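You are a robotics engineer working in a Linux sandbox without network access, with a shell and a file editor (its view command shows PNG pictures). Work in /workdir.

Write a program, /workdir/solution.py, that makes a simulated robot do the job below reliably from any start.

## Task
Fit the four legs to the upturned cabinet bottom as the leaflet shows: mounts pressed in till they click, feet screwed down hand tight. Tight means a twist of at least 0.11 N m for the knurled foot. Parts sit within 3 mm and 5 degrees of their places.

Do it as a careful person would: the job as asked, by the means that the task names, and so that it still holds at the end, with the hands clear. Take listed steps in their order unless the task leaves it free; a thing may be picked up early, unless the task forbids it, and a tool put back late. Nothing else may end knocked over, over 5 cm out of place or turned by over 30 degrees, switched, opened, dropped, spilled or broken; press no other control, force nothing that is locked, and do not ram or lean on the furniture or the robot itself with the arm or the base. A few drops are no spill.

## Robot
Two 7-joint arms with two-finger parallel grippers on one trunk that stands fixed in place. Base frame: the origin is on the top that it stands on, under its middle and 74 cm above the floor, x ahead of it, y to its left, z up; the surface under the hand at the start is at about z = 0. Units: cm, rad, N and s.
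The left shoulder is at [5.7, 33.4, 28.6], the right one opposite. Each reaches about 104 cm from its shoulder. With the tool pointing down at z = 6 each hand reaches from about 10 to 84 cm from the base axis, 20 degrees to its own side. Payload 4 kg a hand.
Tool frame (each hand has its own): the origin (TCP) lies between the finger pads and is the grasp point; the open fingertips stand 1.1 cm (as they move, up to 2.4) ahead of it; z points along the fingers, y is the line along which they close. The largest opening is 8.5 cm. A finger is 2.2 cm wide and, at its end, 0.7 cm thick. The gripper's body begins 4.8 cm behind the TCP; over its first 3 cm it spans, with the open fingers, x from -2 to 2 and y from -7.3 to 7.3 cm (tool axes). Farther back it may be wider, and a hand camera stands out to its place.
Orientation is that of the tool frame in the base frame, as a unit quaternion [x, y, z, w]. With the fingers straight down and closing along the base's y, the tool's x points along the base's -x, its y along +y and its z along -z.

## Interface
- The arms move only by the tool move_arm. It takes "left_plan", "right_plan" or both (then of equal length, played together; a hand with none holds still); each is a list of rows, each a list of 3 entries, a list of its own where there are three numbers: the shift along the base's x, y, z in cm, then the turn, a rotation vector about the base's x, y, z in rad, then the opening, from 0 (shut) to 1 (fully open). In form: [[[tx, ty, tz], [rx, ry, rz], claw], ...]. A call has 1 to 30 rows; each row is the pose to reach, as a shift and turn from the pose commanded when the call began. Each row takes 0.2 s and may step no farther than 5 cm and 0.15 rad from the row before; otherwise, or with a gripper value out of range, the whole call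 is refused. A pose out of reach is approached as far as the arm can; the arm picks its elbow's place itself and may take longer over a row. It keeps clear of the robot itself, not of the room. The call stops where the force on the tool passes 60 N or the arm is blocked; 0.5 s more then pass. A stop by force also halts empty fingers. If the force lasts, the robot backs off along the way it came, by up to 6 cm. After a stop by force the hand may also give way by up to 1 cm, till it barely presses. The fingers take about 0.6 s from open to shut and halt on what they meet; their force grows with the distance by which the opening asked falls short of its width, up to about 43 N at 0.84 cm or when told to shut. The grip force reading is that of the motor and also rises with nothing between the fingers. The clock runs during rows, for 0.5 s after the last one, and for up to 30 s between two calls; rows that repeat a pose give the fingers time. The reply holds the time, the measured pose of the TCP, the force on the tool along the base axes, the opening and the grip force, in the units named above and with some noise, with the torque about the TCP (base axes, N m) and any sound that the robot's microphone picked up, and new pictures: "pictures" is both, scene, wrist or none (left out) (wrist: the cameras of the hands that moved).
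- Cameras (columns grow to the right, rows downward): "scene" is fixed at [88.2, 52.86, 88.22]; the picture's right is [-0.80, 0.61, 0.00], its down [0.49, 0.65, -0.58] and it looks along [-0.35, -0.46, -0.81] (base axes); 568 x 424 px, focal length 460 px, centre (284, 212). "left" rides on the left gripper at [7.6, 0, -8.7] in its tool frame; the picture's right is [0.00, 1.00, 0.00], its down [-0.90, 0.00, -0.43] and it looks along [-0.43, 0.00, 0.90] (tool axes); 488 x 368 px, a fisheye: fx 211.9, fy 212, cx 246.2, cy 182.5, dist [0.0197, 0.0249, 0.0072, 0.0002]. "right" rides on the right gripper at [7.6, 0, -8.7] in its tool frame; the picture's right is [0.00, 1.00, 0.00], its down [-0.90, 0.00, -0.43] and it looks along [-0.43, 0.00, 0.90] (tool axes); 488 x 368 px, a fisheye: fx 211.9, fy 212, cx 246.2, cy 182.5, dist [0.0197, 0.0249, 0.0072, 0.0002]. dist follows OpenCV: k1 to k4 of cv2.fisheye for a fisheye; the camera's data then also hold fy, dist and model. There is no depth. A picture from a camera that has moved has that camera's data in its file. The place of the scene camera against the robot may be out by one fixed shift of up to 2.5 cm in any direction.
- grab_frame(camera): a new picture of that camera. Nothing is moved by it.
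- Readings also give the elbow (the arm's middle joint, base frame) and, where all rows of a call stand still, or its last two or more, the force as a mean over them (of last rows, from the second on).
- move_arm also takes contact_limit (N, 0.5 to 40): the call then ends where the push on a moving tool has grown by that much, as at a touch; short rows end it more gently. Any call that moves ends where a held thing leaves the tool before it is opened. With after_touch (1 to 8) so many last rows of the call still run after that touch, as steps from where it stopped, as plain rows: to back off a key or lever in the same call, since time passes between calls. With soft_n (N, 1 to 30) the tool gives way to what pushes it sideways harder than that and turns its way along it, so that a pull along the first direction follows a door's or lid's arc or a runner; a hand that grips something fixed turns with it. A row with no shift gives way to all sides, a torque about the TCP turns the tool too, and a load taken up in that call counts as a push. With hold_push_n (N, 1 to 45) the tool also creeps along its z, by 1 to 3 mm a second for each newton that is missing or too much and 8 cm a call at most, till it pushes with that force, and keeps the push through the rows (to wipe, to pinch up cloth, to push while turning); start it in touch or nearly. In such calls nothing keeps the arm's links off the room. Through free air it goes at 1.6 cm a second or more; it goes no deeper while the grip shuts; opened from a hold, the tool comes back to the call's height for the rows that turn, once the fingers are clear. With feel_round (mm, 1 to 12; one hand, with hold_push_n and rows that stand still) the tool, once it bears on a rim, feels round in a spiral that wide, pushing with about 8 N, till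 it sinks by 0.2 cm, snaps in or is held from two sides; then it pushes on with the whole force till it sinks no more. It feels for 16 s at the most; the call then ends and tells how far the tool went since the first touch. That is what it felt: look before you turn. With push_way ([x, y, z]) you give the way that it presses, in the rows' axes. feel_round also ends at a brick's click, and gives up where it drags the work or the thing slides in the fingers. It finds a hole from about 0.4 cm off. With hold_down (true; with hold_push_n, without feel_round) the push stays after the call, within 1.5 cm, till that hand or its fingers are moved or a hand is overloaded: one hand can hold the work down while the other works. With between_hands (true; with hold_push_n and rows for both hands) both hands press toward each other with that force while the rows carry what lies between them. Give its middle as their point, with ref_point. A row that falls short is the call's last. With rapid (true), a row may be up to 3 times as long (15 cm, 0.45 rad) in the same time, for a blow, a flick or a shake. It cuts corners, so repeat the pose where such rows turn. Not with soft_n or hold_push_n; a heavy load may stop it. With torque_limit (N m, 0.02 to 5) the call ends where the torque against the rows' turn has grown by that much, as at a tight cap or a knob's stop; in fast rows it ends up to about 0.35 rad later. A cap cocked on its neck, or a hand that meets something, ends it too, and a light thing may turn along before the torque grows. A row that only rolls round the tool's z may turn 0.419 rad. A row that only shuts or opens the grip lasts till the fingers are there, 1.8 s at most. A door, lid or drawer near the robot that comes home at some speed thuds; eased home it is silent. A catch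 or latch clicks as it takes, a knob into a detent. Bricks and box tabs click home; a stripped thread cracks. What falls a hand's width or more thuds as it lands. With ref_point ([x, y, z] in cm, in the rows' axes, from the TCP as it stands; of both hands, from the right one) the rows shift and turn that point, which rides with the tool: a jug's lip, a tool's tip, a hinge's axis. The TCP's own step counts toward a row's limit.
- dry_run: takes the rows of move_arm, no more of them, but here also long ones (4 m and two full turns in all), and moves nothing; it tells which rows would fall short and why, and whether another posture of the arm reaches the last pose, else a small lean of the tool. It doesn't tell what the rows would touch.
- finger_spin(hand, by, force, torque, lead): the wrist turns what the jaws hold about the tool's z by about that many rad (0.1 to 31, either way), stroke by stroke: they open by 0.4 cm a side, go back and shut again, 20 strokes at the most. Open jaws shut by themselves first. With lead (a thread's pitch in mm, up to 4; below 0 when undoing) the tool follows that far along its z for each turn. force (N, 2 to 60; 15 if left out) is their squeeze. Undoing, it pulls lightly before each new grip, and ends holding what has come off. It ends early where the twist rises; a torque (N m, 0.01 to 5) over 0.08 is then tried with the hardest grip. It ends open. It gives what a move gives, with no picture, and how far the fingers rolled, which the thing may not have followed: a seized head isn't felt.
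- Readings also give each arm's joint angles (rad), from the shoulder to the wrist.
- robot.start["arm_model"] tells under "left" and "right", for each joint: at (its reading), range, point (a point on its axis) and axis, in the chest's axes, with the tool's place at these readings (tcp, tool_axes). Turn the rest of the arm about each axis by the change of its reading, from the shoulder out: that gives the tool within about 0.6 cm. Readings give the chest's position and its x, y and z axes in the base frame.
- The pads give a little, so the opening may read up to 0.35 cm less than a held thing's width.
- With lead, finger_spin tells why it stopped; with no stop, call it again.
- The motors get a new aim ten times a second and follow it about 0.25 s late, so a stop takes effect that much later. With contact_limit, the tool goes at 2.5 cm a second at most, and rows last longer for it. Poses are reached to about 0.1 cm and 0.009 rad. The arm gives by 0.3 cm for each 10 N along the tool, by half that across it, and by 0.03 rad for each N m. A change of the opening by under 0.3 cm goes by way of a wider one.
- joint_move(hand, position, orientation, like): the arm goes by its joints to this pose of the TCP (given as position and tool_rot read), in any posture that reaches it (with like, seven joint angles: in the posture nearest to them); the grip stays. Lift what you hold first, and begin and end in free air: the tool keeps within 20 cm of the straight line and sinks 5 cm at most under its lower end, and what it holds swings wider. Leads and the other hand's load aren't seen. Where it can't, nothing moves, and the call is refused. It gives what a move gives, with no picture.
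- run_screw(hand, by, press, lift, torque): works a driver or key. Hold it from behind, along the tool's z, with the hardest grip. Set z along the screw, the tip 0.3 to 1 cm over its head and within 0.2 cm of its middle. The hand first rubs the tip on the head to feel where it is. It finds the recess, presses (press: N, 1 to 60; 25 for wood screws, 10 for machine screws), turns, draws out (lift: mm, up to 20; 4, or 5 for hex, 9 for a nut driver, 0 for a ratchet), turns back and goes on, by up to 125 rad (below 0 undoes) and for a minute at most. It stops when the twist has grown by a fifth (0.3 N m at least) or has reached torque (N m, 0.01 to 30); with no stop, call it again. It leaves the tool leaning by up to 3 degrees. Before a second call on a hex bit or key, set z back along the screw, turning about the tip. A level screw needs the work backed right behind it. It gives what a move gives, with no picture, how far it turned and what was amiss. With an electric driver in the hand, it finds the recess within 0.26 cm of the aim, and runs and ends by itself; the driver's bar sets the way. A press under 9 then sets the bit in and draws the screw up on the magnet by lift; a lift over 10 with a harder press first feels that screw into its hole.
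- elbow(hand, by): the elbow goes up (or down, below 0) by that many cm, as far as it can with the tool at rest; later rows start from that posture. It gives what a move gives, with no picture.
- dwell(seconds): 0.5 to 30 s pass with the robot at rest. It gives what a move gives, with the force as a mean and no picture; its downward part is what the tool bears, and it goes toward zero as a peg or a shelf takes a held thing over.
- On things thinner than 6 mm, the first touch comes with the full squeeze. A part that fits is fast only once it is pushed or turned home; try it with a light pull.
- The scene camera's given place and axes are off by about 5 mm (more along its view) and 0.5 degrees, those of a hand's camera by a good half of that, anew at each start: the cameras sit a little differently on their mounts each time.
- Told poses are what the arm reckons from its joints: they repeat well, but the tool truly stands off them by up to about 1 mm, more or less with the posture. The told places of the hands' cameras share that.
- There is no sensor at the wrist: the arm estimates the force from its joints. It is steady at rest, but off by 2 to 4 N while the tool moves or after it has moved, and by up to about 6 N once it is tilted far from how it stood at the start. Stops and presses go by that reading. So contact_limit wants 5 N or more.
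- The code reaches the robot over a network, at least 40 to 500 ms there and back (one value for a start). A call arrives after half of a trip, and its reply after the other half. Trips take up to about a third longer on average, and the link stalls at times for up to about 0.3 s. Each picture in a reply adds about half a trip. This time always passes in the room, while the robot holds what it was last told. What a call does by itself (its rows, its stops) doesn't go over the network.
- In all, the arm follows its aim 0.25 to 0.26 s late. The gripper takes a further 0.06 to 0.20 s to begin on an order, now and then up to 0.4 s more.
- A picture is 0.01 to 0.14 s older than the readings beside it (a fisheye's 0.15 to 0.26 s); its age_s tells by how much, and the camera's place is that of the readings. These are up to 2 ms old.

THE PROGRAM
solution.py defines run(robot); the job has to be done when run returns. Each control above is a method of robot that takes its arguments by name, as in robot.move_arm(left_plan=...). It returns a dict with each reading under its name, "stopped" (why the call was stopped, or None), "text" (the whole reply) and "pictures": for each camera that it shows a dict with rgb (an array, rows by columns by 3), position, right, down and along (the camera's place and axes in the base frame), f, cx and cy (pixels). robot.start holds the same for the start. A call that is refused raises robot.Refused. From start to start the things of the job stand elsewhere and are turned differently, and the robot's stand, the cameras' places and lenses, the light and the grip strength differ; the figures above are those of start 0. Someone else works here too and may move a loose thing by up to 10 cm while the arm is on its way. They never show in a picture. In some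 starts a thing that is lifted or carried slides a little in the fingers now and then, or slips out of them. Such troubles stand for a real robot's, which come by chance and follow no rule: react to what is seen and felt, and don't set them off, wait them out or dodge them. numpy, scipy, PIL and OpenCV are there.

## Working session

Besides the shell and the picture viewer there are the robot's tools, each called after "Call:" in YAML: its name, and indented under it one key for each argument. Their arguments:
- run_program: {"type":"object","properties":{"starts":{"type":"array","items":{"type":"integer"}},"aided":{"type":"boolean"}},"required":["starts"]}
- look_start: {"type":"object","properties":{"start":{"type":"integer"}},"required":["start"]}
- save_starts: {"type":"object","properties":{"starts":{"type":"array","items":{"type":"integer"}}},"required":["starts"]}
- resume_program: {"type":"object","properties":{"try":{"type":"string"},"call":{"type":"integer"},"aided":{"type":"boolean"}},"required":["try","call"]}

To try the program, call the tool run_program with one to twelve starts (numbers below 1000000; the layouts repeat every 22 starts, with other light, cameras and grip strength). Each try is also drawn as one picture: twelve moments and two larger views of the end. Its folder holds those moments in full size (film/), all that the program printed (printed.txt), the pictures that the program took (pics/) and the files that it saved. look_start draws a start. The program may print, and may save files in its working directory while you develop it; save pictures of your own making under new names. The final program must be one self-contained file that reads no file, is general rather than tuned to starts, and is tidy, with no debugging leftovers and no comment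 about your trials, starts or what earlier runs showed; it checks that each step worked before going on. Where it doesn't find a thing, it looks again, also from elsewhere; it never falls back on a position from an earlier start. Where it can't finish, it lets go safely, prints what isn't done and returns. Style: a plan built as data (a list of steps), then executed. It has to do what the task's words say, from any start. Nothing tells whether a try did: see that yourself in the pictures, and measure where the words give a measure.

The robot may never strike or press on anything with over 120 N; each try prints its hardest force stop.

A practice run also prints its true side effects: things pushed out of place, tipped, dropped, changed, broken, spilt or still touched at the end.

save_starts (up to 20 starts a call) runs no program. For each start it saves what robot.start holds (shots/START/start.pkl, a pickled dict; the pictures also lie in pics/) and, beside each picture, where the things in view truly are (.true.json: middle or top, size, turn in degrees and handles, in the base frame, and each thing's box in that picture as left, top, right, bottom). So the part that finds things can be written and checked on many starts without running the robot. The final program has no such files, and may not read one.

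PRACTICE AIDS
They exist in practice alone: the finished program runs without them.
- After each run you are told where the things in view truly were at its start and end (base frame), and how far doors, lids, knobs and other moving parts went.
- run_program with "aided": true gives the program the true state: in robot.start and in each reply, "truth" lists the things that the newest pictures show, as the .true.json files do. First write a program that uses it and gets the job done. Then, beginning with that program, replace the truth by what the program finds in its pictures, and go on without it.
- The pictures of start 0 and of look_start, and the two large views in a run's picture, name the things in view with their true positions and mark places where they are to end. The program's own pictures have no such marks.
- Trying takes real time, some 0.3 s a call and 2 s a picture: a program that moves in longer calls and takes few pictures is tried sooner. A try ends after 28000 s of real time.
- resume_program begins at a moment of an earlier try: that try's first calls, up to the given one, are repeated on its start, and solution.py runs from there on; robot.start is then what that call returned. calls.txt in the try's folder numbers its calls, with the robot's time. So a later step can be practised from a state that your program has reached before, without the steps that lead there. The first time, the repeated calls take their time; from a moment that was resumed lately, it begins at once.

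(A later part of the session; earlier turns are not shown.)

```bash
cd /workdir && python3 -c "
import json,pickle
for s in list(range(26))+[44,45]:
    print('START',s)
    st=pickle.load(open(f'shots/{s}/start.pkl','rb'))
    print(st['left_position'],st['right_position'],st['chest position'],st['pictures']['scene']['position'])
    seen={}
    for c in ['scene','left','right']:
        t=json.load(open(f'shots/{s}/pics/000_{c}.true.json'))
        for o in t['things']: seen[(o['name'],tuple(o.get('centre',o.get('top',()))))]=o
    for k in sorted(seen):
        o=seen[k]; print('  ',*[v if kk in ('name','centre','yaw','tilt','foot_top_z') else (kk,v) for kk,v in o.items() if kk not in('box','size')])
" > truths.txt; cat truths.txt
```

```text
START 0
[45.88, 29.16, 31.94] [42.97, -16.39, 29.12] [-0.01, 0.0, 28.59] [88.2  52.86 88.22]
   cabinet bottom panel [53.0, 3.0, 1.8] 90.0 0 [0.9, 2.7]
   cabinet leg [37.4, 31.0, 5.2] 36.0 0 [0.9, 9.4]
   cabinet leg [47.0, 46.4, 5.2] 87.0 0 [0.9, 9.4]
   cabinet leg [63.3, 30.8, 5.2] 87.0 0 [0.9, 9.4]
   cabinet leg [68.6, 23.7, 5.2] 92.0 0 [0.9, 9.4]
   knurled foot [33.9, -26.8, 2.0] 0.0 0 [0.0, 4.0]
   knurled foot [36.7, 41.5, 2.9] -62.0 0 [0.9, 4.9]
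   knurled foot [40.5, -22.0, 3.1] 90.0 0 [1.1, 5.1]
   knurled foot [51.0, 38.9, 2.9] -39.0 0 [0.9, 4.9]
   leg job board [53.5, 3.0, 1.9] 90.0 0 [0.0, 3.7]
   leg leaflet [20.5, 4.2, 13.3] 89.0 0 [0.0, 26.5]
   leg mount [51.4, -37.9, 2.9] 1.0 0 [0.9, 4.8]
   leg mount [54.1, -27.4, 2.8] -12.0 29 [-0.1, 5.7]
   leg mount [69.9, -33.5, 2.9] 85.0 0 [0.9, 4.8]
   leg mount [71.0, -23.1, 2.0] -89.0 0 [0.0, 3.9]
START 1
[44.98, 9.61, 31.81] [48.57, -24.52, 25.44] [0.0, -0.0, 28.58] [104.1   54.98  79.55]
   cabinet bottom panel [53.0, -2.0, 1.8] 90.0 0 [0.9, 2.7]
   cabinet leg [32.8, 24.8, 4.3] 70.0 0 [0.0, 8.5]
   cabinet leg [44.4, 38.6, 5.2] 121.0 0 [0.9, 9.4]
   cabinet leg [55.6, 40.4, 5.2] -74.0 0 [0.9, 9.4]
   cabinet leg [72.8, 4.8, 4.3] 17.0 0 [0.0, 8.5]
   crew t-shirt [41.9, -61.7, 4.6] ('corners', [[54.8, -65.9, 0.9], [48.5, -53.2, 6.5], [29.8, -56.9, 1.8], [34.9, -75.0, 0.8]]) ('top_z', 15.2) ('own_corners', [[28.6, -62.1, 0.6], [42.7, -60.2, 0.5], [32.4, -71.9, 0.8], [33.9, -56.2, 0.5]]) ('lies_open', 0.14) ('neck', [55.2, -64.9, 1.3])
   knurled foot [32.4, -31.8, 2.0] 172.0 0 [0.0, 4.0]
   knurled foot [38.6, -43.6, 2.9] 68.0 0 [0.9, 4.9]
   knurled foot [58.8, 21.4, 2.9] -95.0 0 [0.9, 4.9]
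   knurled foot [66.6, 39.7, 2.9] 88.0 0 [0.9, 4.9]
   leg job board [53.5, -2.0, 1.9] 90.0 0 [0.0, 3.7]
   leg leaflet [20.6, -3.8, 13.3] 80.0 0 [0.0, 26.5]
   leg mount [48.7, -42.4, 2.9] 105.0 0 [0.9, 4.8]
   leg mount [50.9, -27.0, 3.1] 180.0 0 [1.1, 5.0]
   leg mount [63.5, -42.4, 2.9] -115.0 0 [0.9, 4.8]
   leg mount [70.1, -26.0, 2.4] 113.0 8 [-0.2, 5.1]
START 2
[42.55, 17.43, 25.94] [47.89, -25.7, 28.29] [0.0, -0.01, 28.58] [101.14  70.59  64.27]
   cabinet bottom panel [53.0, -2.0, 1.8] 90.0 0 [0.9, 2.7]
   cabinet leg [28.4, 31.8, 1.6] 80.0 90 [-0.4, 3.7]
   cabinet leg [42.5, 39.3, 5.2] 150.0 0 [0.9, 9.4]
   cabinet leg [68.5, 34.6, 5.2] 92.0 0 [0.9, 9.4]
   cabinet leg [68.9, 19.8, 5.2] -109.0 0 [0.9, 9.4]
   crew t-shirt [41.9, -61.7, 4.6] ('corners', [[54.8, -65.9, 0.9], [48.5, -53.2, 6.5], [29.8, -56.9, 1.8], [34.9, -75.0, 0.8]]) ('top_z', 15.2) ('own_corners', [[28.6, -62.1, 0.6], [42.7, -60.2, 0.5], [32.4, -71.9, 0.8], [33.9, -56.2, 0.5]]) ('lies_open', 0.14) ('neck', [55.2, -64.9, 1.3])
   knurled foot [37.1, -36.6, 3.0] -152.0 5 [0.6, 5.3]
   knurled foot [40.5, -27.0, 3.1] 90.0 0 [1.1, 5.1]
   knurled foot [46.8, 28.0, 3.0] 33.0 5 [0.7, 5.3]
   knurled foot [58.6, 31.7, 2.9] -83.0 0 [0.9, 4.9]
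   leg job board [53.5, -2.0, 1.9] 90.0 0 [0.0, 3.7]
   leg leaflet [24.7, -3.7, 13.3] 90.0 0 [0.0, 26.5]
   leg mount [48.8, -35.8, 3.1] -70.0 0 [1.1, 5.0]
   leg mount [50.9, -27.0, 3.1] 180.0 0 [1.1, 5.0]
   leg mount [66.2, -36.7, 3.1] -54.0 0 [1.1, 5.0]
   leg mount [71.3, -11.0, 2.0] -89.0 0 [0.0, 3.9]
START 3
[43.27, 15.5, 32.31] [47.48, -26.52, 33.64] [-0.0, -0.04, 28.58] [ 84.08 -58.87  92.51]
   cabinet bottom panel [53.0, -2.0, 1.8] 90.0 0 [0.9, 2.7]
   cabinet leg [38.9, 30.2, 5.2] 144.0 0 [0.9, 9.4]
   cabinet leg [70.2, 20.7, 5.2] 39.0 0 [0.9, 9.4]
   cabinet leg [70.3, 29.9, 5.2] 45.0 0 [0.9, 9.4]
   cabinet leg [73.3, 3.4, 4.3] 83.0 0 [0.0, 8.5]
   knurled foot [33.5, -27.7, 1.9] -136.0 60 [-2.4, 6.2]
   knurled foot [34.4, -40.9, 2.0] -54.0 0 [0.0, 4.0]
   knurled foot [43.3, 39.4, 2.9] -25.0 0 [0.9, 4.9]
   knurled foot [52.2, 39.8, 2.9] -117.0 0 [0.9, 4.9]
   leg job board [53.5, -2.0, 1.9] 90.0 0 [0.0, 3.7]
   leg leaflet [25.2, -2.0, 13.3] 90.0 0 [0.0, 26.5]
   leg mount [50.9, -36.5, 3.1] 180.0 0 [1.1, 5.0]
   leg mount [61.4, -27.7, 3.1] 85.0 0 [1.1, 5.0]
   leg mount [62.7, -40.1, 2.8] -175.0 29 [-0.1, 5.7]
   leg mount [71.7, -27.0, 2.2] -73.0 37 [-1.4, 5.8]
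START 4
[40.35, 21.98, 35.67] [43.4, -15.25, 30.15] [0.0, 0.01, 28.58] [88.61 42.84 94.3 ]
   cabinet bottom panel [53.0, 3.0, 1.8] 90.0 0 [0.9, 2.7]
   cabinet leg [43.2, 30.7, 5.2] -106.0 0 [0.9, 9.4]
   cabinet leg [51.4, 32.4, 5.2] 65.0 0 [0.9, 9.4]
   cabinet leg [68.1, 36.3, 5.2] -40.0 0 [0.9, 9.4]
   cabinet leg [72.3, 29.0, 4.3] -41.0 0 [0.0, 8.5]
   knurled foot [33.1, -24.9, 2.0] 4.0 0 [0.0, 4.0]
   knurled foot [34.4, 30.2, 2.0] -157.0 0 [0.0, 4.0]
   knurled foot [51.0, -34.3, 2.9] -53.0 0 [0.9, 4.9]
   knurled foot [67.6, 43.4, 2.9] -96.0 0 [0.9, 4.9]
   leg job board [53.5, 3.0, 1.9] 90.0 0 [0.0, 3.7]
   leg leaflet [24.1, 1.0, 13.3] 88.0 0 [0.0, 26.5]
   leg mount [31.6, -35.5, 2.0] -93.0 0 [0.0, 3.9]
   leg mount [62.7, -31.5, 3.1] -180.0 0 [1.1, 5.0]
   leg mount [64.7, -41.1, 2.4] -118.0 8 [-0.2, 5.1]
   leg mount [73.0, -7.7, 2.0] -72.0 0 [0.0, 3.9]
START 5
[43.14, 16.03, 25.93] [41.13, -20.58, 34.39] [-0.0, 0.02, 28.58] [107.03 -63.9   77.57]
   cabinet bottom panel [53.0, -7.0, 1.8] 90.0 0 [0.9, 2.7]
   cabinet leg [31.4, 24.9, 4.3] 166.0 0 [0.0, 8.5]
   cabinet leg [52.9, 30.7, 5.2] 73.0 0 [0.9, 9.4]
   cabinet leg [69.1, 23.0, 5.2] -8.0 0 [0.9, 9.4]
   cabinet leg [72.1, 29.4, 4.3] -9.0 0 [0.0, 8.5]
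   knurled foot [30.9, -33.1, 2.0] -145.0 0 [0.0, 4.0]
   knurled foot [31.7, -46.1, 2.0] -53.0 0 [0.0, 4.0]
   knurled foot [41.6, 23.9, 3.0] -129.0 5 [0.7, 5.2]
   knurled foot [55.8, 21.9, 2.9] -113.0 0 [0.9, 4.9]
   leg job board [53.5, -7.0, 1.9] 90.0 0 [0.0, 3.7]
   leg leaflet [23.7, -4.7, 13.3] 89.0 0 [0.0, 26.5]
   leg mount [49.4, -48.8, 2.9] 9.0 0 [0.9, 4.8]
   leg mount [50.9, -32.0, 3.1] 180.0 0 [1.1, 5.0]
   leg mount [68.8, -43.4, 2.7] 145.0 13 [-0.3, 5.7]
   leg mount [71.9, -12.2, 2.0] 88.0 0 [0.0, 3.9]
START 6
[45.25, 30.17, 32.76] [45.0, -9.47, 26.18] [0.01, -0.0, 28.57] [118.42  59.3   68.35]
   cabinet bottom panel [53.0, 3.0, 1.8] 90.0 0 [0.9, 2.7]
   cabinet leg [39.5, 44.7, 5.2] -132.0 0 [0.9, 9.4]
   cabinet leg [52.9, 42.8, 5.2] 76.0 0 [0.9, 9.4]
   cabinet leg [69.0, 28.5, 5.2] 70.0 0 [0.9, 9.4]
   cabinet leg [69.4, 39.5, 5.2] -18.0 0 [0.9, 9.4]
   knurled foot [32.2, -26.1, 2.0] -99.0 0 [0.0, 4.0]
   knurled foot [34.9, 28.8, 1.9] -176.0 60 [-2.4, 6.2]
   knurled foot [37.5, -37.8, 2.9] 177.0 0 [0.9, 4.9]
   knurled foot [48.4, 30.8, 3.0] -161.0 4 [0.7, 5.2]
   leg job board [53.5, 3.0, 1.9] 90.0 0 [0.0, 3.7]
   leg leaflet [20.8, 1.3, 13.3] 85.0 0 [0.0, 26.5]
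   leg mount [50.9, -31.5, 3.1] 180.0 0 [1.1, 5.0]
   leg mount [56.4, -22.3, 3.1] 85.0 0 [1.1, 5.0]
   leg mount [68.0, -36.5, 2.8] 57.0 29 [-0.1, 5.7]
   leg mount [71.5, -21.0, 2.4] 69.0 8 [-0.2, 5.1]
START 7
[44.66, 31.05, 29.96] [44.63, -11.12, 28.8] [0.0, 0.0, 28.58] [ 94.8  -60.59  75.18]
   cabinet bottom panel [53.0, 3.0, 1.8] 90.0 0 [0.9, 2.7]
   cabinet leg [39.7, 44.7, 5.2] -37.0 0 [0.9, 9.4]
   cabinet leg [58.4, 45.2, 5.2] 85.0 0 [0.9, 9.4]
   cabinet leg [64.4, 31.7, 5.2] -96.0 0 [0.9, 9.4]
   cabinet leg [73.5, 19.3, 4.3] 173.0 0 [0.0, 8.5]
   knurled foot [35.2, -23.3, 2.0] -74.0 0 [0.0, 4.0]
   knurled foot [37.2, 30.9, 2.9] -51.0 0 [0.9, 4.9]
   knurled foot [38.6, -36.8, 2.9] -153.0 0 [0.9, 4.9]
   knurled foot [68.7, 44.4, 2.9] 86.0 0 [0.9, 4.9]
   leg job board [53.5, 3.0, 1.9] 90.0 0 [0.0, 3.7]
   leg leaflet [23.9, 3.6, 13.3] 92.0 0 [0.0, 26.5]
   leg mount [49.7, -25.1, 2.8] -178.0 29 [-0.1, 5.7]
   leg mount [50.9, -31.5, 3.1] 180.0 0 [1.1, 5.0]
   leg mount [65.9, -23.4, 3.1] 13.0 0 [1.1, 5.0]
   leg mount [67.9, -36.0, 2.9] 26.0 0 [0.9, 4.8]
START 8
[51.12, 28.7, 25.68] [43.71, -14.25, 26.26] [0.0, -0.0, 28.56] [ 94.19 -66.88 116.26]
   cabinet bottom panel [53.0, 3.0, 1.8] 90.0 0 [0.9, 2.7]
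   cabinet leg [50.4, 26.3, 5.2] -75.0 0 [0.9, 9.4]
   cabinet leg [51.4, 39.2, 5.2] -92.0 0 [0.9, 9.4]
   cabinet leg [70.2, 21.4, 5.2] 9.0 0 [0.9, 9.4]
   cabinet leg [73.9, 36.0, 4.3] -13.0 0 [0.0, 8.5]
   knurled foot [32.9, -23.5, 2.0] -175.0 0 [0.0, 4.0]
   knurled foot [44.5, -29.3, 3.0] 94.0 4 [0.7, 5.2]
   knurled foot [62.0, 40.2, 2.9] -33.0 0 [0.9, 4.9]
   knurled foot [72.1, 7.3, 2.0] 75.0 0 [0.0, 4.0]
   leg job board [53.5, 3.0, 1.9] 90.0 0 [0.0, 3.7]
   leg leaflet [23.9, 2.8, 13.3] 89.0 0 [0.0, 26.5]
   leg mount [33.8, -33.0, 1.9] -66.0 29 [-1.0, 4.8]
   leg mount [52.8, -39.3, 2.9] 0.0 0 [0.9, 4.8]
   leg mount [62.7, -31.5, 3.1] 180.0 0 [1.1, 5.0]
   leg mount [65.8, -23.3, 3.1] 31.0 0 [1.1, 5.0]
START 9
[40.73, 21.19, 28.03] [43.02, -16.24, 29.74] [-0.0, -0.01, 28.58] [ 98.   -67.77  80.54]
   cabinet bottom panel [53.0, -2.0, 1.8] 90.0 0 [0.9, 2.7]
   cabinet leg [47.2, 37.6, 5.2] 169.0 0 [0.9, 9.4]
   cabinet leg [61.1, 27.9, 5.2] -90.0 0 [0.9, 9.4]
   cabinet leg [61.4, 38.9, 5.2] -71.0 0 [0.9, 9.4]
   cabinet leg [70.3, 38.4, 5.2] 39.0 0 [0.9, 9.4]
   knurled foot [33.4, -34.5, 2.0] 130.0 0 [0.0, 4.0]
   knurled foot [33.8, 23.5, 2.0] -94.0 0 [0.0, 4.0]
   knurled foot [37.0, 34.2, 2.9] -21.0 0 [0.9, 4.9]
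   knurled foot [46.6, -43.9, 2.9] 12.0 0 [0.9, 4.9]
   leg job board [53.5, -2.0, 1.9] 90.0 0 [0.0, 3.7]
   leg leaflet [21.0, -6.3, 13.3] 96.0 0 [0.0, 26.5]
   leg mount [50.9, -36.5, 3.1] 180.0 0 [1.1, 5.0]
   leg mount [65.1, -25.3, 3.0] -30.0 5 [0.7, 5.4]
   leg mount [67.0, -44.6, 2.9] -32.0 0 [0.9, 4.8]
   leg mount [71.9, -9.2, 2.0] -89.0 0 [0.0, 3.9]
START 10
[50.04, 21.14, 27.3] [49.98, -21.33, 27.07] [-0.01, 0.0, 28.58] [100.86  48.47  87.19]
   cabinet bottom panel [53.0, 3.0, 1.8] 90.0 0 [0.9, 2.7]
   cabinet leg [44.2, 45.5, 5.2] 106.0 0 [0.9, 9.4]
   cabinet leg [56.6, 31.7, 5.2] 93.0 0 [0.9, 9.4]
   cabinet leg [63.3, 30.8, 5.2] -98.0 0 [0.9, 9.4]
   cabinet leg [68.9, 34.0, 5.2] -145.0 0 [0.9, 9.4]
   crew t-shirt [41.9, -56.7, 4.6] ('corners', [[54.8, -60.9, 0.9], [48.5, -48.2, 6.5], [29.8, -51.9, 1.8], [34.9, -70.0, 0.8]]) ('top_z', 15.2) ('own_corners', [[28.6, -57.1, 0.6], [42.7, -55.2, 0.5], [32.4, -66.9, 0.8], [33.9, -51.2, 0.5]]) ('lies_open', 0.14) ('neck', [55.2, -59.9, 1.3])
   knurled foot [34.2, -30.0, 2.0] 91.0 0 [0.0, 4.0]
   knurled foot [46.0, 32.0, 2.9] 3.0 2 [0.8, 5.0]
   knurled foot [60.2, 40.4, 2.9] -151.0 0 [0.9, 4.9]
   knurled foot [61.1, -35.7, 2.9] 93.0 0 [0.9, 4.9]
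   leg job board [53.5, 3.0, 1.9] 90.0 0 [0.0, 3.7]
   leg leaflet [21.0, -2.6, 13.3] 87.0 0 [0.0, 26.5]
   leg mount [45.4, -36.5, 2.9] 21.0 0 [0.9, 4.8]
   leg mount [52.3, -18.3, 2.8] -174.0 29 [-0.1, 5.7]
   leg mount [69.8, -27.5, 2.9] 80.0 0 [0.9, 4.8]
   leg mount [71.9, -15.7, 2.0] 95.0 0 [0.0, 3.9]
START 11
[39.39, 23.75, 31.3] [43.67, -14.36, 30.52] [-0.0, -0.01, 28.59] [94.55 46.95 91.74]
   cabinet bottom panel [53.0, 3.0, 1.8] 90.0 0 [0.9, 2.7]
   cabinet leg [45.8, 31.5, 5.2] -16.0 0 [0.9, 9.4]
   cabinet leg [58.6, 40.4, 5.2] 128.0 0 [0.9, 9.4]
   cabinet leg [59.8, 46.3, 5.2] 108.0 0 [0.9, 9.4]
   cabinet leg [69.7, 33.6, 5.2] -81.0 0 [0.9, 9.4]
   knurled foot [34.2, 30.5, 2.0] 42.0 0 [0.0, 4.0]
   knurled foot [34.5, -37.0, 2.0] -12.0 0 [0.0, 4.0]
   knurled foot [36.6, -25.9, 2.9] -39.0 0 [0.9, 4.9]
   knurled foot [45.0, 44.7, 2.9] -14.0 0 [0.9, 4.9]
   leg job board [53.5, 3.0, 1.9] 90.0 0 [0.0, 3.7]
   leg leaflet [23.1, 1.1, 13.3] 94.0 0 [0.0, 26.5]
   leg mount [50.9, -22.0, 3.1] 180.0 0 [1.1, 5.0]
   leg mount [63.2, -22.7, 3.1] -87.0 0 [1.1, 5.0]
   leg mount [67.6, -38.3, 2.9] -9.0 0 [0.9, 4.8]
   leg mount [71.3, -20.2, 2.4] 70.0 8 [-0.2, 5.1]
START 12
[45.1, 8.93, 26.0] [53.64, -30.95, 25.78] [0.02, -0.0, 28.59] [94.54 36.56 93.41]
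   cabinet bottom panel [53.0, -7.0, 1.8] 90.0 0 [0.9, 2.7]
   cabinet leg [37.6, 30.6, 5.2] 103.0 0 [0.9, 9.4]
   cabinet leg [43.1, 35.7, 5.2] -20.0 0 [0.9, 9.4]
   cabinet leg [63.2, 31.8, 5.2] -51.0 0 [0.9, 9.4]
   cabinet leg [69.3, 16.4, 5.2] 99.0 0 [0.9, 9.4]
   crew t-shirt [41.9, -66.7, 4.6] ('corners', [[54.8, -70.9, 0.9], [48.5, -58.2, 6.5], [29.9, -61.9, 1.8], [34.9, -80.0, 0.8]]) ('top_z', 15.2) ('own_corners', [[28.6, -67.1, 0.6], [42.7, -65.2, 0.5], [32.4, -76.9, 0.8], [33.9, -61.2, 0.5]]) ('lies_open', 0.14) ('neck', [55.2, -69.9, 1.3])
   knurled foot [35.0, 22.1, 2.0] 8.0 0 [0.0, 4.0]
   knurled foot [45.7, -39.1, 2.9] -162.0 0 [0.9, 4.9]
   knurled foot [53.3, 31.2, 2.9] 90.0 0 [0.9, 4.9]
   knurled foot [60.3, -45.7, 2.9] 16.0 0 [0.9, 4.9]
   leg job board [53.5, -7.0, 1.9] 90.0 0 [0.0, 3.7]
   leg leaflet [22.2, -6.2, 13.3] 92.0 0 [0.0, 26.5]
   leg mount [31.5, -37.6, 2.0] 96.0 0 [0.0, 3.9]
   leg mount [54.4, -32.0, 3.1] 106.0 0 [1.1, 5.0]
   leg mount [70.2, -44.4, 2.4] 53.0 8 [-0.2, 5.1]
   leg mount [73.5, -33.2, 2.4] 84.0 102 [-0.5, 5.3]
START 13
[41.8, 19.1, 32.87] [42.98, -16.32, 28.3] [0.01, -0.02, 28.57] [ 91.01 -54.7   90.88]
   cabinet bottom panel [53.0, -2.0, 1.8] 90.0 0 [0.9, 2.7]
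   cabinet leg [44.4, 39.3, 5.2] 59.0 0 [0.9, 9.4]
   cabinet leg [62.9, 39.7, 5.2] -118.0 0 [0.9, 9.4]
   cabinet leg [69.3, 28.2, 5.2] 52.0 0 [0.9, 9.4]
   cabinet leg [72.3, 4.6, 4.3] 105.0 0 [0.0, 8.5]
   knurled foot [30.7, -37.2, 2.0] -66.0 0 [0.0, 4.0]
   knurled foot [34.6, 33.3, 1.9] -132.0 59 [-1.5, 5.4]
   knurled foot [43.3, -43.3, 2.9] -60.0 0 [0.9, 4.9]
   knurled foot [50.4, 21.4, 2.9] 92.0 0 [0.9, 4.9]
   leg job board [53.5, -2.0, 1.9] 90.0 0 [0.0, 3.7]
   leg leaflet [21.3, -4.2, 13.3] 89.0 0 [0.0, 26.5]
   leg mount [50.9, -27.0, 3.1] 180.0 0 [1.1, 5.0]
   leg mount [54.6, -34.8, 3.0] -24.0 7 [0.6, 5.4]
   leg mount [62.7, -27.0, 3.1] 180.0 0 [1.1, 5.0]
   leg mount [70.3, -39.2, 2.4] 23.0 22 [-0.9, 5.7]
START 14
[40.1, 22.43, 35.3] [49.72, -21.96, 26.03] [-0.01, 0.0, 28.59] [118.84  84.25  87.16]
   cabinet bottom panel [48.0, -2.0, 1.8] 90.0 0 [0.9, 2.7]
   cabinet leg [42.3, 40.4, 5.2] 25.0 0 [0.9, 9.4]
   cabinet leg [52.0, 26.2, 5.2] 7.0 0 [0.9, 9.4]
   cabinet leg [65.5, 23.5, 5.2] 110.0 0 [0.9, 9.4]
   cabinet leg [67.6, 35.3, 4.3] -77.0 0 [0.0, 8.5]
   knurled foot [26.1, -27.7, 2.0] 94.0 0 [0.0, 4.0]
   knurled foot [32.7, 24.5, 2.9] 148.0 0 [0.9, 4.9]
   knurled foot [35.5, -27.0, 3.1] 90.0 0 [1.1, 5.1]
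   knurled foot [45.1, 22.0, 2.9] 166.0 0 [0.9, 4.9]
   leg job board [48.5, -2.0, 1.9] 90.0 0 [0.0, 3.7]
   leg leaflet [20.2, -2.0, 13.3] 90.0 0 [0.0, 26.5]
   leg mount [45.9, -27.0, 3.1] 180.0 0 [1.1, 5.0]
   leg mount [55.6, -42.2, 2.9] -60.0 0 [0.9, 4.8]
   leg mount [65.2, -27.7, 2.9] 87.0 0 [0.9, 4.8]
   leg mount [68.9, -38.1, 2.4] 92.0 104 [-0.6, 5.3]
START 15
[39.35, 23.77, 33.63] [44.95, -9.8, 27.72] [-0.0, -0.01, 28.58] [ 91.4  -57.61  82.62]
   cabinet bottom panel [53.0, 3.0, 1.8] 90.0 0 [0.9, 2.7]
   cabinet leg [38.5, 35.9, 5.2] 157.0 0 [0.9, 9.4]
   cabinet leg [48.4, 45.7, 5.2] 178.0 0 [0.9, 9.4]
   cabinet leg [58.2, 32.7, 5.2] -31.0 0 [0.9, 9.4]
   cabinet leg [72.6, 16.7, 4.3] -155.0 0 [0.0, 8.5]
   knurled foot [31.6, -31.6, 2.0] -32.0 0 [0.0, 4.0]
   knurled foot [34.2, -23.0, 2.0] 88.0 0 [0.0, 4.0]
   knurled foot [55.3, 44.4, 2.9] -49.0 0 [0.9, 4.9]
   knurled foot [68.6, 30.9, 2.9] -133.0 0 [0.9, 4.9]
   leg job board [53.5, 3.0, 1.9] 90.0 0 [0.0, 3.7]
   leg leaflet [22.4, 4.8, 13.3] 96.0 0 [0.0, 26.5]
   leg mount [47.7, -32.5, 3.1] 92.0 0 [1.1, 5.0]
   leg mount [50.9, -22.0, 3.1] 180.0 0 [1.1, 5.0]
   leg mount [62.7, -22.0, 3.1] 180.0 0 [1.1, 5.0]
   leg mount [67.8, -39.7, 2.4] 53.0 8 [-0.2, 5.1]
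START 16
[48.06, 25.27, 25.94] [44.22, -12.75, 32.2] [0.0, 0.0, 28.57] [ 87.05 -50.67  82.83]
   cabinet bottom panel [53.0, 3.0, 1.8] 90.0 0 [0.9, 2.7]
   cabinet leg [37.2, 35.5, 5.2] -62.0 0 [0.9, 9.4]
   cabinet leg [48.0, 44.0, 5.2] -109.0 0 [0.9, 9.4]
   cabinet leg [52.8, 31.4, 5.2] -52.0 0 [0.9, 9.4]
   cabinet leg [69.1, 36.7, 5.2] 115.0 0 [0.9, 9.4]
   knurled foot [32.1, -22.8, 2.0] -108.0 0 [0.0, 4.0]
   knurled foot [39.4, -37.3, 2.9] -84.0 0 [0.9, 4.9]
   knurled foot [41.2, 27.5, 3.0] 88.0 4 [0.8, 5.2]
   knurled foot [57.1, 45.7, 2.9] -92.0 0 [0.9, 4.9]
   leg job board [53.5, 3.0, 1.9] 90.0 0 [0.0, 3.7]
   leg leaflet [23.1, 5.1, 13.3] 91.0 0 [0.0, 26.5]
   leg mount [49.2, -37.6, 2.9] -33.0 0 [0.9, 4.8]
   leg mount [50.9, -22.0, 3.1] 180.0 0 [1.1, 5.0]
   leg mount [60.8, -21.6, 3.1] 74.0 0 [1.1, 5.0]
   leg mount [70.6, -30.7, 2.4] -74.0 8 [-0.2, 5.1]
START 17
[44.32, 12.25, 25.52] [46.3, -28.66, 31.29] [-0.01, 0.0, 28.59] [111.69  52.54  68.1 ]
   cabinet bottom panel [48.0, -2.0, 1.8] 90.0 0 [0.9, 2.7]
   cabinet leg [29.5, 26.0, 4.3] -96.0 0 [0.0, 8.5]
   cabinet leg [45.3, 40.7, 5.2] -54.0 0 [0.9, 9.4]
   cabinet leg [48.5, 27.8, 5.2] 83.0 0 [0.9, 9.4]
   cabinet leg [64.3, 21.6, 5.2] -176.0 0 [0.9, 9.4]
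   crew t-shirt [36.9, -61.7, 4.6] ('corners', [[49.8, -65.9, 0.9], [43.5, -53.2, 6.5], [24.8, -56.9, 1.8], [29.9, -75.0, 0.8]]) ('top_z', 15.2) ('own_corners', [[23.6, -62.1, 0.6], [37.7, -60.2, 0.5], [27.4, -71.9, 0.8], [28.9, -56.2, 0.5]]) ('lies_open', 0.14) ('neck', [50.2, -64.9, 1.3])
   knurled foot [27.7, -28.8, 2.0] -71.0 0 [0.0, 4.0]
   knurled foot [35.9, -43.6, 2.9] -163.0 0 [0.9, 4.9]
   knurled foot [36.6, 20.9, 3.0] 86.0 5 [0.7, 5.2]
   knurled foot [57.4, 39.8, 2.9] 150.0 0 [0.9, 4.9]
   leg job board [48.5, -2.0, 1.9] 90.0 0 [0.0, 3.7]
   leg leaflet [18.8, -0.1, 13.3] 88.0 0 [0.0, 26.5]
   leg mount [45.9, -36.5, 3.1] 180.0 0 [1.1, 5.0]
   leg mount [46.8, -28.0, 3.1] 105.0 0 [1.1, 5.0]
   leg mount [58.1, -43.1, 2.9] -56.0 0 [0.9, 4.8]
   leg mount [67.3, -32.5, 2.0] 77.0 0 [0.0, 3.9]
START 18
[43.08, 16.03, 29.5] [46.68, -27.85, 30.88] [-0.01, 0.0, 28.58] [116.5  -54.92  73.28]
   cabinet bottom panel [48.0, -2.0, 1.8] 90.0 0 [0.9, 2.7]
   cabinet leg [23.2, 23.0, 1.6] 92.0 90 [-0.4, 3.7]
   cabinet leg [46.2, 41.1, 5.2] 127.0 0 [0.9, 9.4]
   cabinet leg [53.8, 41.0, 5.2] 56.0 0 [0.9, 9.4]
   cabinet leg [67.6, 9.4, 4.3] 67.0 0 [0.0, 8.5]
   crew t-shirt [36.9, -61.7, 4.6] ('corners', [[49.8, -65.9, 0.9], [43.5, -53.2, 6.5], [24.8, -56.9, 1.8], [29.9, -75.0, 0.8]]) ('top_z', 15.2) ('own_corners', [[23.6, -62.1, 0.6], [37.7, -60.2, 0.5], [27.4, -71.9, 0.8], [28.9, -56.2, 0.5]]) ('lies_open', 0.14) ('neck', [50.2, -64.9, 1.3])
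   knurled foot [29.0, -34.2, 2.0] 15.0 0 [0.0, 4.0]
   knurled foot [38.1, -42.9, 2.9] -10.0 0 [0.9, 4.9]
   knurled foot [38.4, 41.0, 2.9] 75.0 0 [0.9, 4.9]
   knurled foot [45.6, 24.3, 2.9] -177.0 0 [0.9, 4.9]
   leg job board [48.5, -2.0, 1.9] 90.0 0 [0.0, 3.7]
   leg leaflet [18.3, -3.5, 13.3] 94.0 0 [0.0, 26.5]
   leg mount [45.9, -27.0, 3.1] 180.0 0 [1.1, 5.0]
   leg mount [57.7, -27.0, 3.1] 180.0 0 [1.1, 5.0]
   leg mount [59.2, -32.8, 2.8] 0.0 29 [-0.1, 5.7]
   leg mount [59.9, -46.2, 2.4] -117.0 8 [-0.2, 5.1]
START 19
[42.99, 16.4, 35.64] [43.92, -13.7, 34.24] [0.0, 0.01, 28.58] [ 87.15 -61.43  90.7 ]
   cabinet bottom panel [53.0, 3.0, 1.8] 90.0 0 [0.9, 2.7]
   cabinet leg [53.4, 42.0, 5.2] -85.0 0 [0.9, 9.4]
   cabinet leg [68.0, 43.3, 5.2] 15.0 0 [0.9, 9.4]
   cabinet leg [70.1, 34.4, 5.2] -132.0 0 [0.9, 9.4]
   cabinet leg [73.7, 19.0, 4.3] 141.0 0 [0.0, 8.5]
   knurled foot [34.6, 29.9, 1.9] 74.0 60 [-2.0, 5.7]
   knurled foot [43.9, -22.3, 3.0] -126.0 5 [0.7, 5.3]
   knurled foot [45.2, 31.7, 2.9] 106.0 0 [0.9, 4.9]
   knurled foot [67.2, -18.6, 2.9] 176.0 0 [0.9, 4.9]
   leg job board [53.5, 3.0, 1.9] 90.0 0 [0.0, 3.7]
   leg leaflet [21.0, -2.1, 13.3] 98.0 0 [0.0, 26.5]
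   leg mount [30.8, -32.8, 2.0] 134.0 0 [0.0, 3.9]
   leg mount [50.9, -31.5, 3.1] 180.0 0 [1.1, 5.0]
   leg mount [62.5, -27.0, 2.9] 165.0 0 [0.9, 4.8]
   leg mount [64.7, -40.2, 2.4] 142.0 8 [-0.2, 5.1]
START 20
[46.46, 28.34, 28.51] [42.4, -17.8, 29.33] [0.01, 0.02, 28.57] [120.3  -51.68  69.48]
   cabinet bottom panel [53.0, 3.0, 1.8] 90.0 0 [0.9, 2.7]
   cabinet leg [58.0, 44.4, 5.2] -140.0 0 [0.9, 9.4]
   cabinet leg [60.4, 31.8, 5.2] 137.0 0 [0.9, 9.4]
   cabinet leg [68.7, 44.5, 5.2] -5.0 0 [0.9, 9.4]
   cabinet leg [70.2, 34.5, 5.2] 96.0 0 [0.9, 9.4]
   knurled foot [30.7, -24.6, 2.0] -118.0 0 [0.0, 4.0]
   knurled foot [32.8, -35.7, 2.0] -93.0 0 [0.0, 4.0]
   knurled foot [40.9, 45.5, 2.9] 167.0 0 [0.9, 4.9]
   knurled foot [41.6, 36.2, 3.0] -11.0 5 [0.7, 5.2]
   leg job board [53.5, 3.0, 1.9] 90.0 0 [0.0, 3.7]
   leg leaflet [21.1, 3.4, 13.3] 97.0 0 [0.0, 26.5]
   leg mount [50.9, -31.5, 3.1] -180.0 0 [1.1, 5.0]
   leg mount [53.5, -21.9, 3.1] 122.0 0 [1.1, 5.0]
   leg mount [62.7, -31.5, 3.1] -180.0 0 [1.1, 5.0]
   leg mount [71.1, -23.3, 2.4] -66.0 8 [-0.2, 5.1]
START 21
[43.22, 15.59, 29.39] [41.55, -19.68, 32.46] [-0.0, 0.01, 28.58] [ 94.78 -67.28  77.3 ]
   cabinet bottom panel [48.0, -2.0, 1.8] 90.0 0 [0.9, 2.7]
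   cabinet leg [45.4, 39.7, 5.2] -108.0 0 [0.9, 9.4]
   cabinet leg [58.5, 26.6, 5.2] -133.0 0 [0.9, 9.4]
   cabinet leg [65.3, 4.5, 5.2] -156.0 0 [0.9, 9.4]
   cabinet leg [67.4, 27.1, 4.3] 123.0 0 [0.0, 8.5]
   knurled foot [26.2, -34.2, 2.0] -119.0 0 [0.0, 4.0]
   knurled foot [31.9, 32.7, 2.9] -79.0 0 [0.9, 4.9]
   knurled foot [32.5, 24.0, 2.9] 21.0 0 [0.9, 4.9]
   knurled foot [35.5, -36.5, 3.1] 90.0 0 [1.1, 5.1]
   leg job board [48.5, -2.0, 1.9] 90.0 0 [0.0, 3.7]
   leg leaflet [18.2, -2.8, 13.3] 93.0 0 [0.0, 26.5]
   leg mount [45.9, -27.0, 3.1] 180.0 0 [1.1, 5.0]
   leg mount [47.3, -40.7, 2.8] 15.0 29 [-0.1, 5.7]
   leg mount [61.4, -45.3, 2.4] 87.0 8 [-0.2, 5.1]
   leg mount [65.2, -28.9, 2.4] 24.0 22 [-0.9, 5.7]
START 22
[44.85, 30.7, 33.85] [44.32, -12.36, 25.65] [-0.0, 0.0, 28.57] [104.07 -59.47  61.9 ]
   cabinet bottom panel [53.0, 3.0, 1.8] 90.0 0 [0.9, 2.7]
   cabinet leg [37.4, 31.0, 5.2] 36.0 0 [0.9, 9.4]
   cabinet leg [47.0, 46.4, 5.2] 87.0 0 [0.9, 9.4]
   cabinet leg [63.3, 30.7, 5.2] 87.0 0 [0.9, 9.4]
   cabinet leg [68.6, 23.7, 5.2] 92.0 0 [0.9, 9.4]
   knurled foot [33.9, -26.8, 2.0] 0.0 0 [0.0, 4.0]
   knurled foot [36.7, 41.5, 2.9] -62.0 0 [0.9, 4.9]
   knurled foot [40.5, -22.0, 3.1] 90.0 0 [1.1, 5.1]
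   knurled foot [51.0, 38.9, 2.9] -39.0 0 [0.9, 4.9]
   leg job board [53.5, 3.0, 1.9] 90.0 0 [0.0, 3.7]
   leg leaflet [20.5, 4.2, 13.3] 89.0 0 [0.0, 26.5]
   leg mount [51.4, -37.9, 2.9] 0.0 0 [0.9, 4.8]
   leg mount [54.1, -27.4, 2.8] -12.0 29 [-0.1, 5.7]
   leg mount [69.9, -33.5, 2.9] 85.0 0 [0.9, 4.8]
   leg mount [71.0, -23.2, 2.0] -90.0 0 [0.0, 3.9]
START 23
[42.92, 16.53, 31.34] [47.67, -26.19, 26.37] [0.01, 0.0, 28.59] [112.44  50.73  77.09]
   cabinet bottom panel [53.0, -2.0, 1.8] 90.0 0 [0.9, 2.7]
   cabinet leg [32.8, 24.8, 4.3] 70.0 0 [0.0, 8.5]
   cabinet leg [44.4, 38.6, 5.2] 122.0 0 [0.9, 9.4]
   cabinet leg [55.6, 40.4, 5.2] -74.0 0 [0.9, 9.4]
   cabinet leg [72.8, 4.8, 4.3] 17.0 0 [0.0, 8.5]
   crew t-shirt [41.9, -61.7, 4.6] ('corners', [[54.8, -65.9, 0.9], [48.5, -53.2, 6.5], [29.9, -56.9, 1.8], [34.9, -75.0, 0.8]]) ('top_z', 15.2) ('own_corners', [[28.6, -62.1, 0.6], [42.7, -60.2, 0.5], [32.4, -71.9, 0.8], [33.9, -56.2, 0.5]]) ('lies_open', 0.14) ('neck', [55.2, -64.9, 1.3])
   knurled foot [32.4, -31.8, 2.0] 172.0 0 [0.0, 4.0]
   knurled foot [38.6, -43.6, 2.9] 68.0 0 [0.9, 4.9]
   knurled foot [58.8, 21.4, 2.9] -95.0 0 [0.9, 4.9]
   knurled foot [66.6, 39.7, 2.9] 88.0 0 [0.9, 4.9]
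   leg job board [53.5, -2.0, 1.9] 90.0 0 [0.0, 3.7]
   leg leaflet [20.6, -3.8, 13.3] 80.0 0 [0.0, 26.5]
   leg mount [48.7, -42.4, 2.9] 105.0 0 [0.9, 4.8]
   leg mount [50.9, -27.0, 3.1] -180.0 0 [1.1, 5.0]
   leg mount [63.5, -42.4, 2.9] -115.0 0 [0.9, 4.8]
   leg mount [70.1, -26.0, 2.4] 113.0 8 [-0.2, 5.1]
START 24
[43.57, 14.75, 32.69] [41.41, -20.13, 34.43] [0.01, -0.0, 28.58] [ 81.29 -74.53  71.63]
   cabinet bottom panel [53.0, -2.0, 1.8] 90.0 0 [0.9, 2.7]
   cabinet leg [28.4, 31.8, 1.6] 80.0 90 [-0.4, 3.7]
   cabinet leg [42.5, 39.3, 5.2] 150.0 0 [0.9, 9.4]
   cabinet leg [68.5, 34.6, 5.2] 92.0 0 [0.9, 9.4]
   cabinet leg [68.9, 19.8, 5.2] -109.0 0 [0.9, 9.4]
   knurled foot [37.1, -36.6, 3.0] -152.0 5 [0.6, 5.3]
   knurled foot [40.5, -27.0, 3.1] 90.0 0 [1.1, 5.1]
   knurled foot [46.8, 28.0, 3.0] 33.0 5 [0.7, 5.3]
   knurled foot [58.6, 31.7, 2.9] -83.0 0 [0.9, 4.9]
   leg job board [53.5, -2.0, 1.9] 90.0 0 [0.0, 3.7]
   leg leaflet [24.7, -3.7, 13.3] 90.0 0 [0.0, 26.5]
   leg mount [48.8, -35.8, 3.1] -70.0 0 [1.1, 5.0]
   leg mount [50.9, -27.0, 3.1] 180.0 0 [1.1, 5.0]
   leg mount [66.2, -36.7, 3.1] -54.0 0 [1.1, 5.0]
   leg mount [71.3, -11.0, 2.0] -89.0 0 [0.0, 3.9]
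START 25
[45.24, 8.3, 25.05] [41.55, -19.69, 34.42] [0.0, -0.01, 28.56] [105.09  41.09  95.  ]
   cabinet bottom panel [53.0, -2.0, 1.8] 90.0 0 [0.9, 2.7]
   cabinet leg [38.9, 30.2, 5.2] 144.0 0 [0.9, 9.4]
   cabinet leg [70.2, 20.7, 5.2] 39.0 0 [0.9, 9.4]
   cabinet leg [70.3, 29.9, 5.2] 45.0 0 [0.9, 9.4]
   cabinet leg [73.3, 3.4, 4.3] 83.0 0 [0.0, 8.5]
   knurled foot [33.5, -27.7, 1.9] -136.0 60 [-2.4, 6.2]
   knurled foot [34.4, -40.9, 2.0] -54.0 0 [0.0, 4.0]
   knurled foot [43.3, 39.4, 2.9] -25.0 0 [0.9, 4.9]
   knurled foot [52.2, 39.8, 2.9] -117.0 0 [0.9, 4.9]
   leg job board [53.5, -2.0, 1.9] 90.0 0 [0.0, 3.7]
   leg leaflet [25.2, -2.0, 13.3] 90.0 0 [0.0, 26.5]
   leg mount [50.9, -36.5, 3.1] 180.0 0 [1.1, 5.0]
   leg mount [61.4, -27.7, 3.1] 85.0 0 [1.1, 5.0]
   leg mount [62.7, -40.1, 2.8] -175.0 29 [-0.1, 5.7]
   leg mount [71.7, -27.0, 2.2] -73.0 37 [-1.4, 5.8]
START 44
[41.12, 20.64, 30.94] [44.51, -11.66, 32.82] [-0.01, 0.0, 28.58] [112.02 -88.31  83.1 ]
   cabinet bottom panel [53.0, 3.0, 1.8] 90.0 0 [0.9, 2.7]
   cabinet leg [37.4, 31.0, 5.2] 36.0 0 [0.9, 9.4]
   cabinet leg [47.0, 46.4, 5.2] 87.0 0 [0.9, 9.4]
   cabinet leg [63.3, 30.7, 5.2] 87.0 0 [0.9, 9.4]
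   cabinet leg [68.6, 23.7, 5.2] 92.0 0 [0.9, 9.4]
   knurled foot [33.9, -26.8, 2.0] 0.0 0 [0.0, 4.0]
   knurled foot [36.7, 41.5, 2.9] -62.0 0 [0.9, 4.9]
   knurled foot [40.5, -22.0, 3.1] 90.0 0 [1.1, 5.1]
   knurled foot [51.0, 38.9, 2.9] -39.0 0 [0.9, 4.9]
   leg job board [53.5, 3.0, 1.9] 90.0 0 [0.0, 3.7]
   leg leaflet [20.5, 4.2, 13.3] 89.0 0 [0.0, 26.5]
   leg mount [51.4, -37.9, 2.9] 0.0 0 [0.9, 4.8]
   leg mount [54.1, -27.4, 2.8] -12.0 29 [-0.1, 5.7]
   leg mount [69.9, -33.5, 2.9] 85.0 0 [0.9, 4.8]
   leg mount [71.0, -23.2, 2.0] -90.0 0 [0.0, 3.9]
START 45
[44.08, 13.07, 25.8] [48.63, -24.2, 33.01] [-0.01, -0.0, 28.58] [112.09 -71.09 115.88]
   cabinet bottom panel [53.0, -2.0, 1.8] 90.0 0 [0.9, 2.7]
   cabinet leg [32.8, 24.8, 4.3] 70.0 0 [0.0, 8.5]
   cabinet leg [44.4, 38.6, 5.2] 121.0 0 [0.9, 9.4]
   cabinet leg [55.6, 40.4, 5.2] -74.0 0 [0.9, 9.4]
   cabinet leg [72.8, 4.8, 4.3] 17.0 0 [0.0, 8.5]
   knurled foot [32.4, -31.8, 2.0] 172.0 0 [0.0, 4.0]
   knurled foot [38.6, -43.6, 2.9] 68.0 0 [0.9, 4.9]
   knurled foot [58.8, 21.4, 2.9] -95.0 0 [0.9, 4.9]
   knurled foot [66.6, 39.7, 2.9] 88.0 0 [0.9, 4.9]
   leg job board [53.5, -2.0, 1.9] 90.0 0 [0.0, 3.7]
   leg leaflet [20.6, -3.8, 13.3] 80.0 0 [0.0, 26.5]
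   leg mount [48.7, -42.4, 2.9] 105.0 0 [0.9, 4.8]
   leg mount [50.9, -27.0, 3.1] 180.0 0 [1.1, 5.0]
   leg mount [63.5, -42.4, 2.9] -115.0 0 [0.9, 4.8]
   leg mount [70.1, -26.0, 2.4] 113.0 8 [-0.2, 5.1]
```

```bash
cd /workdir && python3 -c "
from PIL import Image
im=Image.open('shots/6/pics/000_scene.png').crop((260,40,480,240)); a=im.resize((im.width*4,im.height*4),Image.LANCZOS)
im=Image.open('shots/2/pics/000_scene.png').crop((260,40,480,240)); b=im.resize((im.width*4,im.height*4),Image.LANCZOS)
W=Image.new('RGB',(1760,800)); W.paste(a,(0,0)); W.paste(b,(880,0)); W.save('v/a.png')
"
```

```text
(no output)
```

View /workdir/v/a.png

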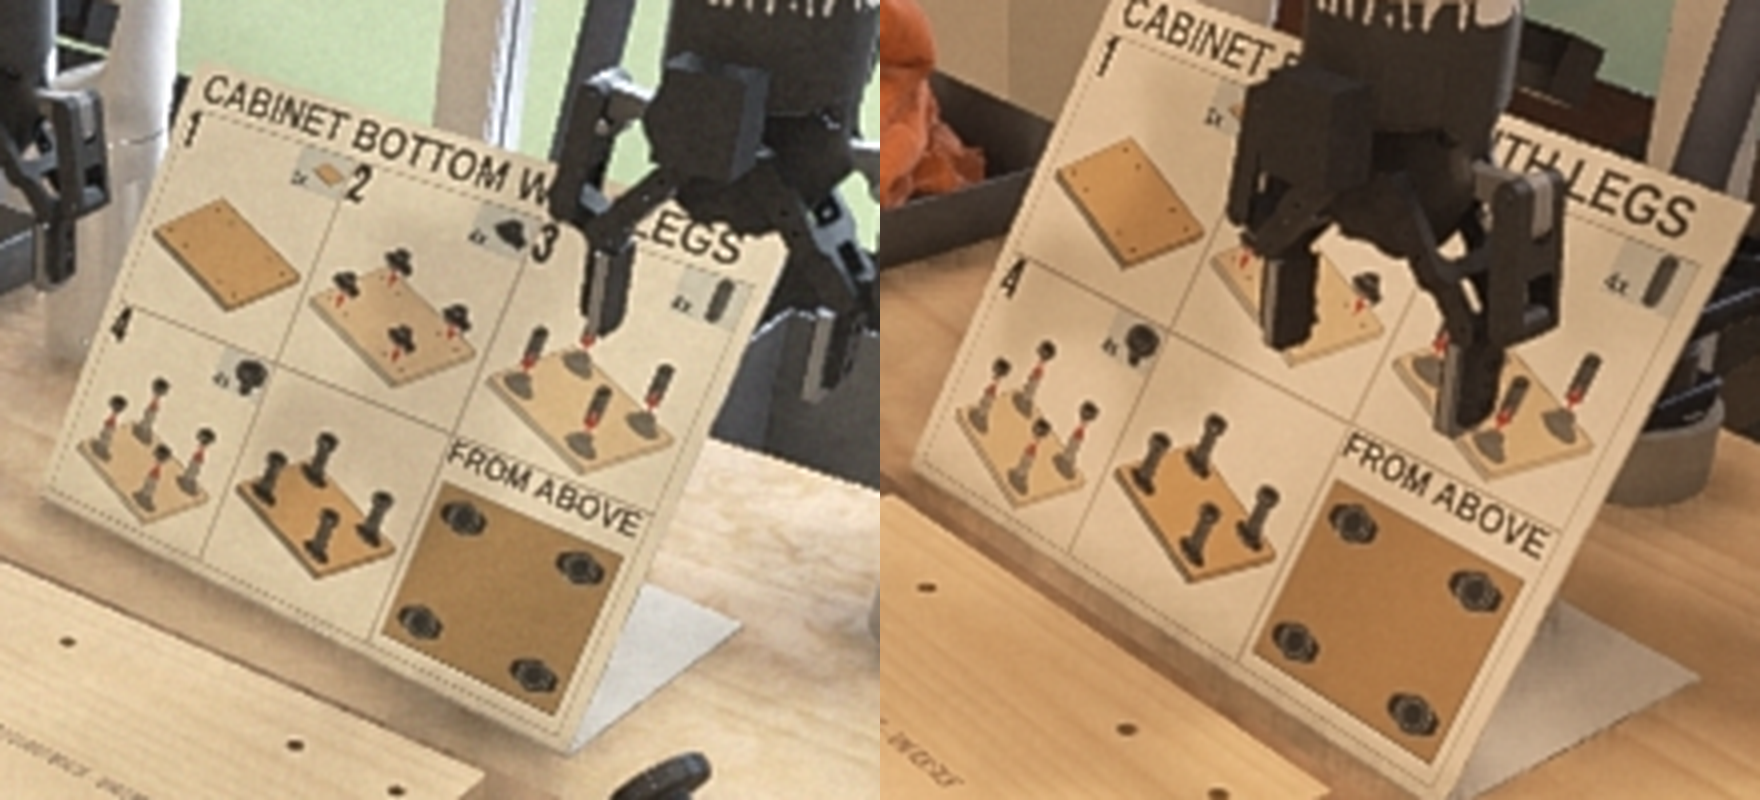

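Call:
look_start:
  start: 2

```text
clock: 0.0
left_position: [42.55, 17.43, 25.94]
left_tool_rot: [0.0, 1.0, -0.001, 0.001]
left_wrist_force: [0.0, 0.0, 0.0]
left_moment: [0.0, 0.0, 0.0]
left_opening: 8.51
left_gripper_force: 0.0
left_joint angles: [-0.152, 0.347, -0.742, 1.698, 0.25, 1.192, 2.489]
left_elbow: [19.61, 35.79, 68.29]
right_position: [47.89, -25.7, 28.29]
right_tool_rot: [0.0, 1.0, 0.0, 0.001]
right_wrist_force: [0.0, 0.0, 0.0]
right_moment: [0.0, 0.0, 0.0]
right_opening: 8.51
right_gripper_force: 0.1
right_joint angles: [-0.574, 0.578, -1.227, 1.55, 0.55, 1.403, 2.447]
right_elbow: [24.4, -45.99, 64.2]
chest position: [0.0, -0.01, 28.58]
chest axes: [[1.0, -0.0002, 0.0], [0.0002, 1.0, 0.0], [0.0, 0.0, 1.0]]
pictures: runs/003_start2/pics/000_scene.png, runs/003_start2/pics/000_right.png, runs/003_start2/pics/000_left.png
```

```bash
mkdir -p /workdir/dev && cd /workdir && cat > dev/base.py <<'EOF'
import math, pickle
import numpy as np
from scipy.spatial.transform import Rotation as Rot

DOWN = np.diag([-1.0, 1.0, -1.0])
def rz(a): return Rot.from_rotvec([0, 0, a]).as_matrix()
def rv(v): return Rot.from_rotvec(v).as_matrix()
CAM_P = np.array([7.6, 0, -8.7])
CAM_R = np.array([[0, 1, 0], [-0.903, 0, -0.43], [-0.43, 0, 0.903]]).T

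class Bot:
    def __init__(s, robot):
        s.r = robot; s.last = robot.start; s.log = []
        s.grip = {h: min(1, robot.start[h + '_opening'] / 8.5) for h in ('left', 'right')}
    def pose(s, h):
        return np.array(s.last[h + '_position'], float), Rot.from_quat(s.last[h + '_tool_rot']).as_matrix()
    def call(s, name, **kw):
        s.last = getattr(s.r, name)(**kw)
        return s.last
    def go(s, h, p=None, R=None, g=None, step=4.0, turn=0.12, hold=0, **kw):
        p0, R0 = s.pose(h)
        p = p0 if p is None else np.array(p, float); R = R0 if R is None else R
        if g is not None: s.grip[h] = g
        d = p - p0; w = Rot.from_matrix(R @ R0.T).as_rotvec()
        n = max(1, math.ceil(max(np.linalg.norm(d) / step, np.linalg.norm(w) / turn)))
        if n + hold > 30:
            s.go(h, p0 + d / 2, rv(w / 2) @ R0, None, step, turn)
            return s.go(h, p, R, None, step, turn, hold, **kw)
        rows = [[list(d * k / n), list(w * k / n), s.grip[h]] for k in list(range(1, n + 1)) + [n] * hold]
        rows = [[[float(x) for x in a], [float(x) for x in b], float(c)] for a, b, c in rows]
        return s.call('move_arm', **{h + '_plan': rows}, **kw)
    def snap(s, h, tag=''):
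        r = s.r.grab_frame(camera=h)
        pic = r['pictures'][h]
        s.log.append(dict(tag=tag, hand=h, pic=pic, truth=r.get('truth'), pose=s.pose(h) if h != 'scene' else None))
        return pic
    def save(s): pickle.dump(s.log, open('log.pkl', 'wb'))

def cam_look(target, dist, azim, elev):
    """tool pose so that camera looks at the target; azim is direction the camera looks toward; elev downwards"""
    a = np.array([math.cos(azim) * math.cos(elev), math.sin(azim) * math.cos(elev), -math.sin(elev)])
    right = np.array([-math.sin(azim), math.cos(azim), 0])
    down = np.cross(a, right)
    Rc = np.stack([right, down, a], 1)
    R = Rc @ CAM_R.T
    u, _, vt = np.linalg.svd(R); R = u @ vt
    return np.array(target) - a * dist - R @ CAM_P, R
EOF
cat > dev/e1.py <<'EOF'
def run(robot):
    b = Bot(robot)
    print(robot.start.keys()); print(robot.start.get('truth'))
    r = robot.grab_frame(camera='right'); print({k:v for k,v in r.items() if k!='pictures'})
    # start 12: mounts (31.5,-37.6) (54.4,-32) (70.2,-44.4), (73.5,-33.2 lying); feet (45.7,-39.1), (60.3,-45.7)
    for tag, t, az in [('m1', (54.4,-32,3.1), 0), ('m1', (54.4,-32,3.1), 1.2), ('m2', (70.2,-44.4,2.4), 0), ('m2', (70.2,-44.4,2.4), -0.9), ('m3', (73.5,-33.2,2.4), 0), ('m3', (73.5,-33.2,2.4), 1.0),('f', (45.7,-39.1,3), 0)]:
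        R = rz(az) @ DOWN
        p = np.array(t) + [0, 0, 6.0]
        b.go('right', p + [0, 0, 6], R); r = b.go('right', p, R, hold=1)
        print(r['text'])
        b.snap('right', tag)
        b.go('right', p + [0, 0, 6], R)
    for tag, t, az in [('l', (37.6,30.6,9.4), 0), ('l', (63.2,31.8,9.4), 0.8), ('f', (53.3,31.2,9), 0), ('p', (60,5,2.7), 0)]:
        R = rz(az) @ DOWN
        p = np.array(t) + [0, 0, 4.0]
        b.go('left', [p[0],p[1],22], R); r = b.go('left', p, R, hold=1)
        print(r['text'])
        b.snap('left', tag)
        b.go('left', [p[0],p[1],22], R)
    b.save()
EOF
cat dev/base.py dev/e1.py > solution.py
```

```text
(no output)
```

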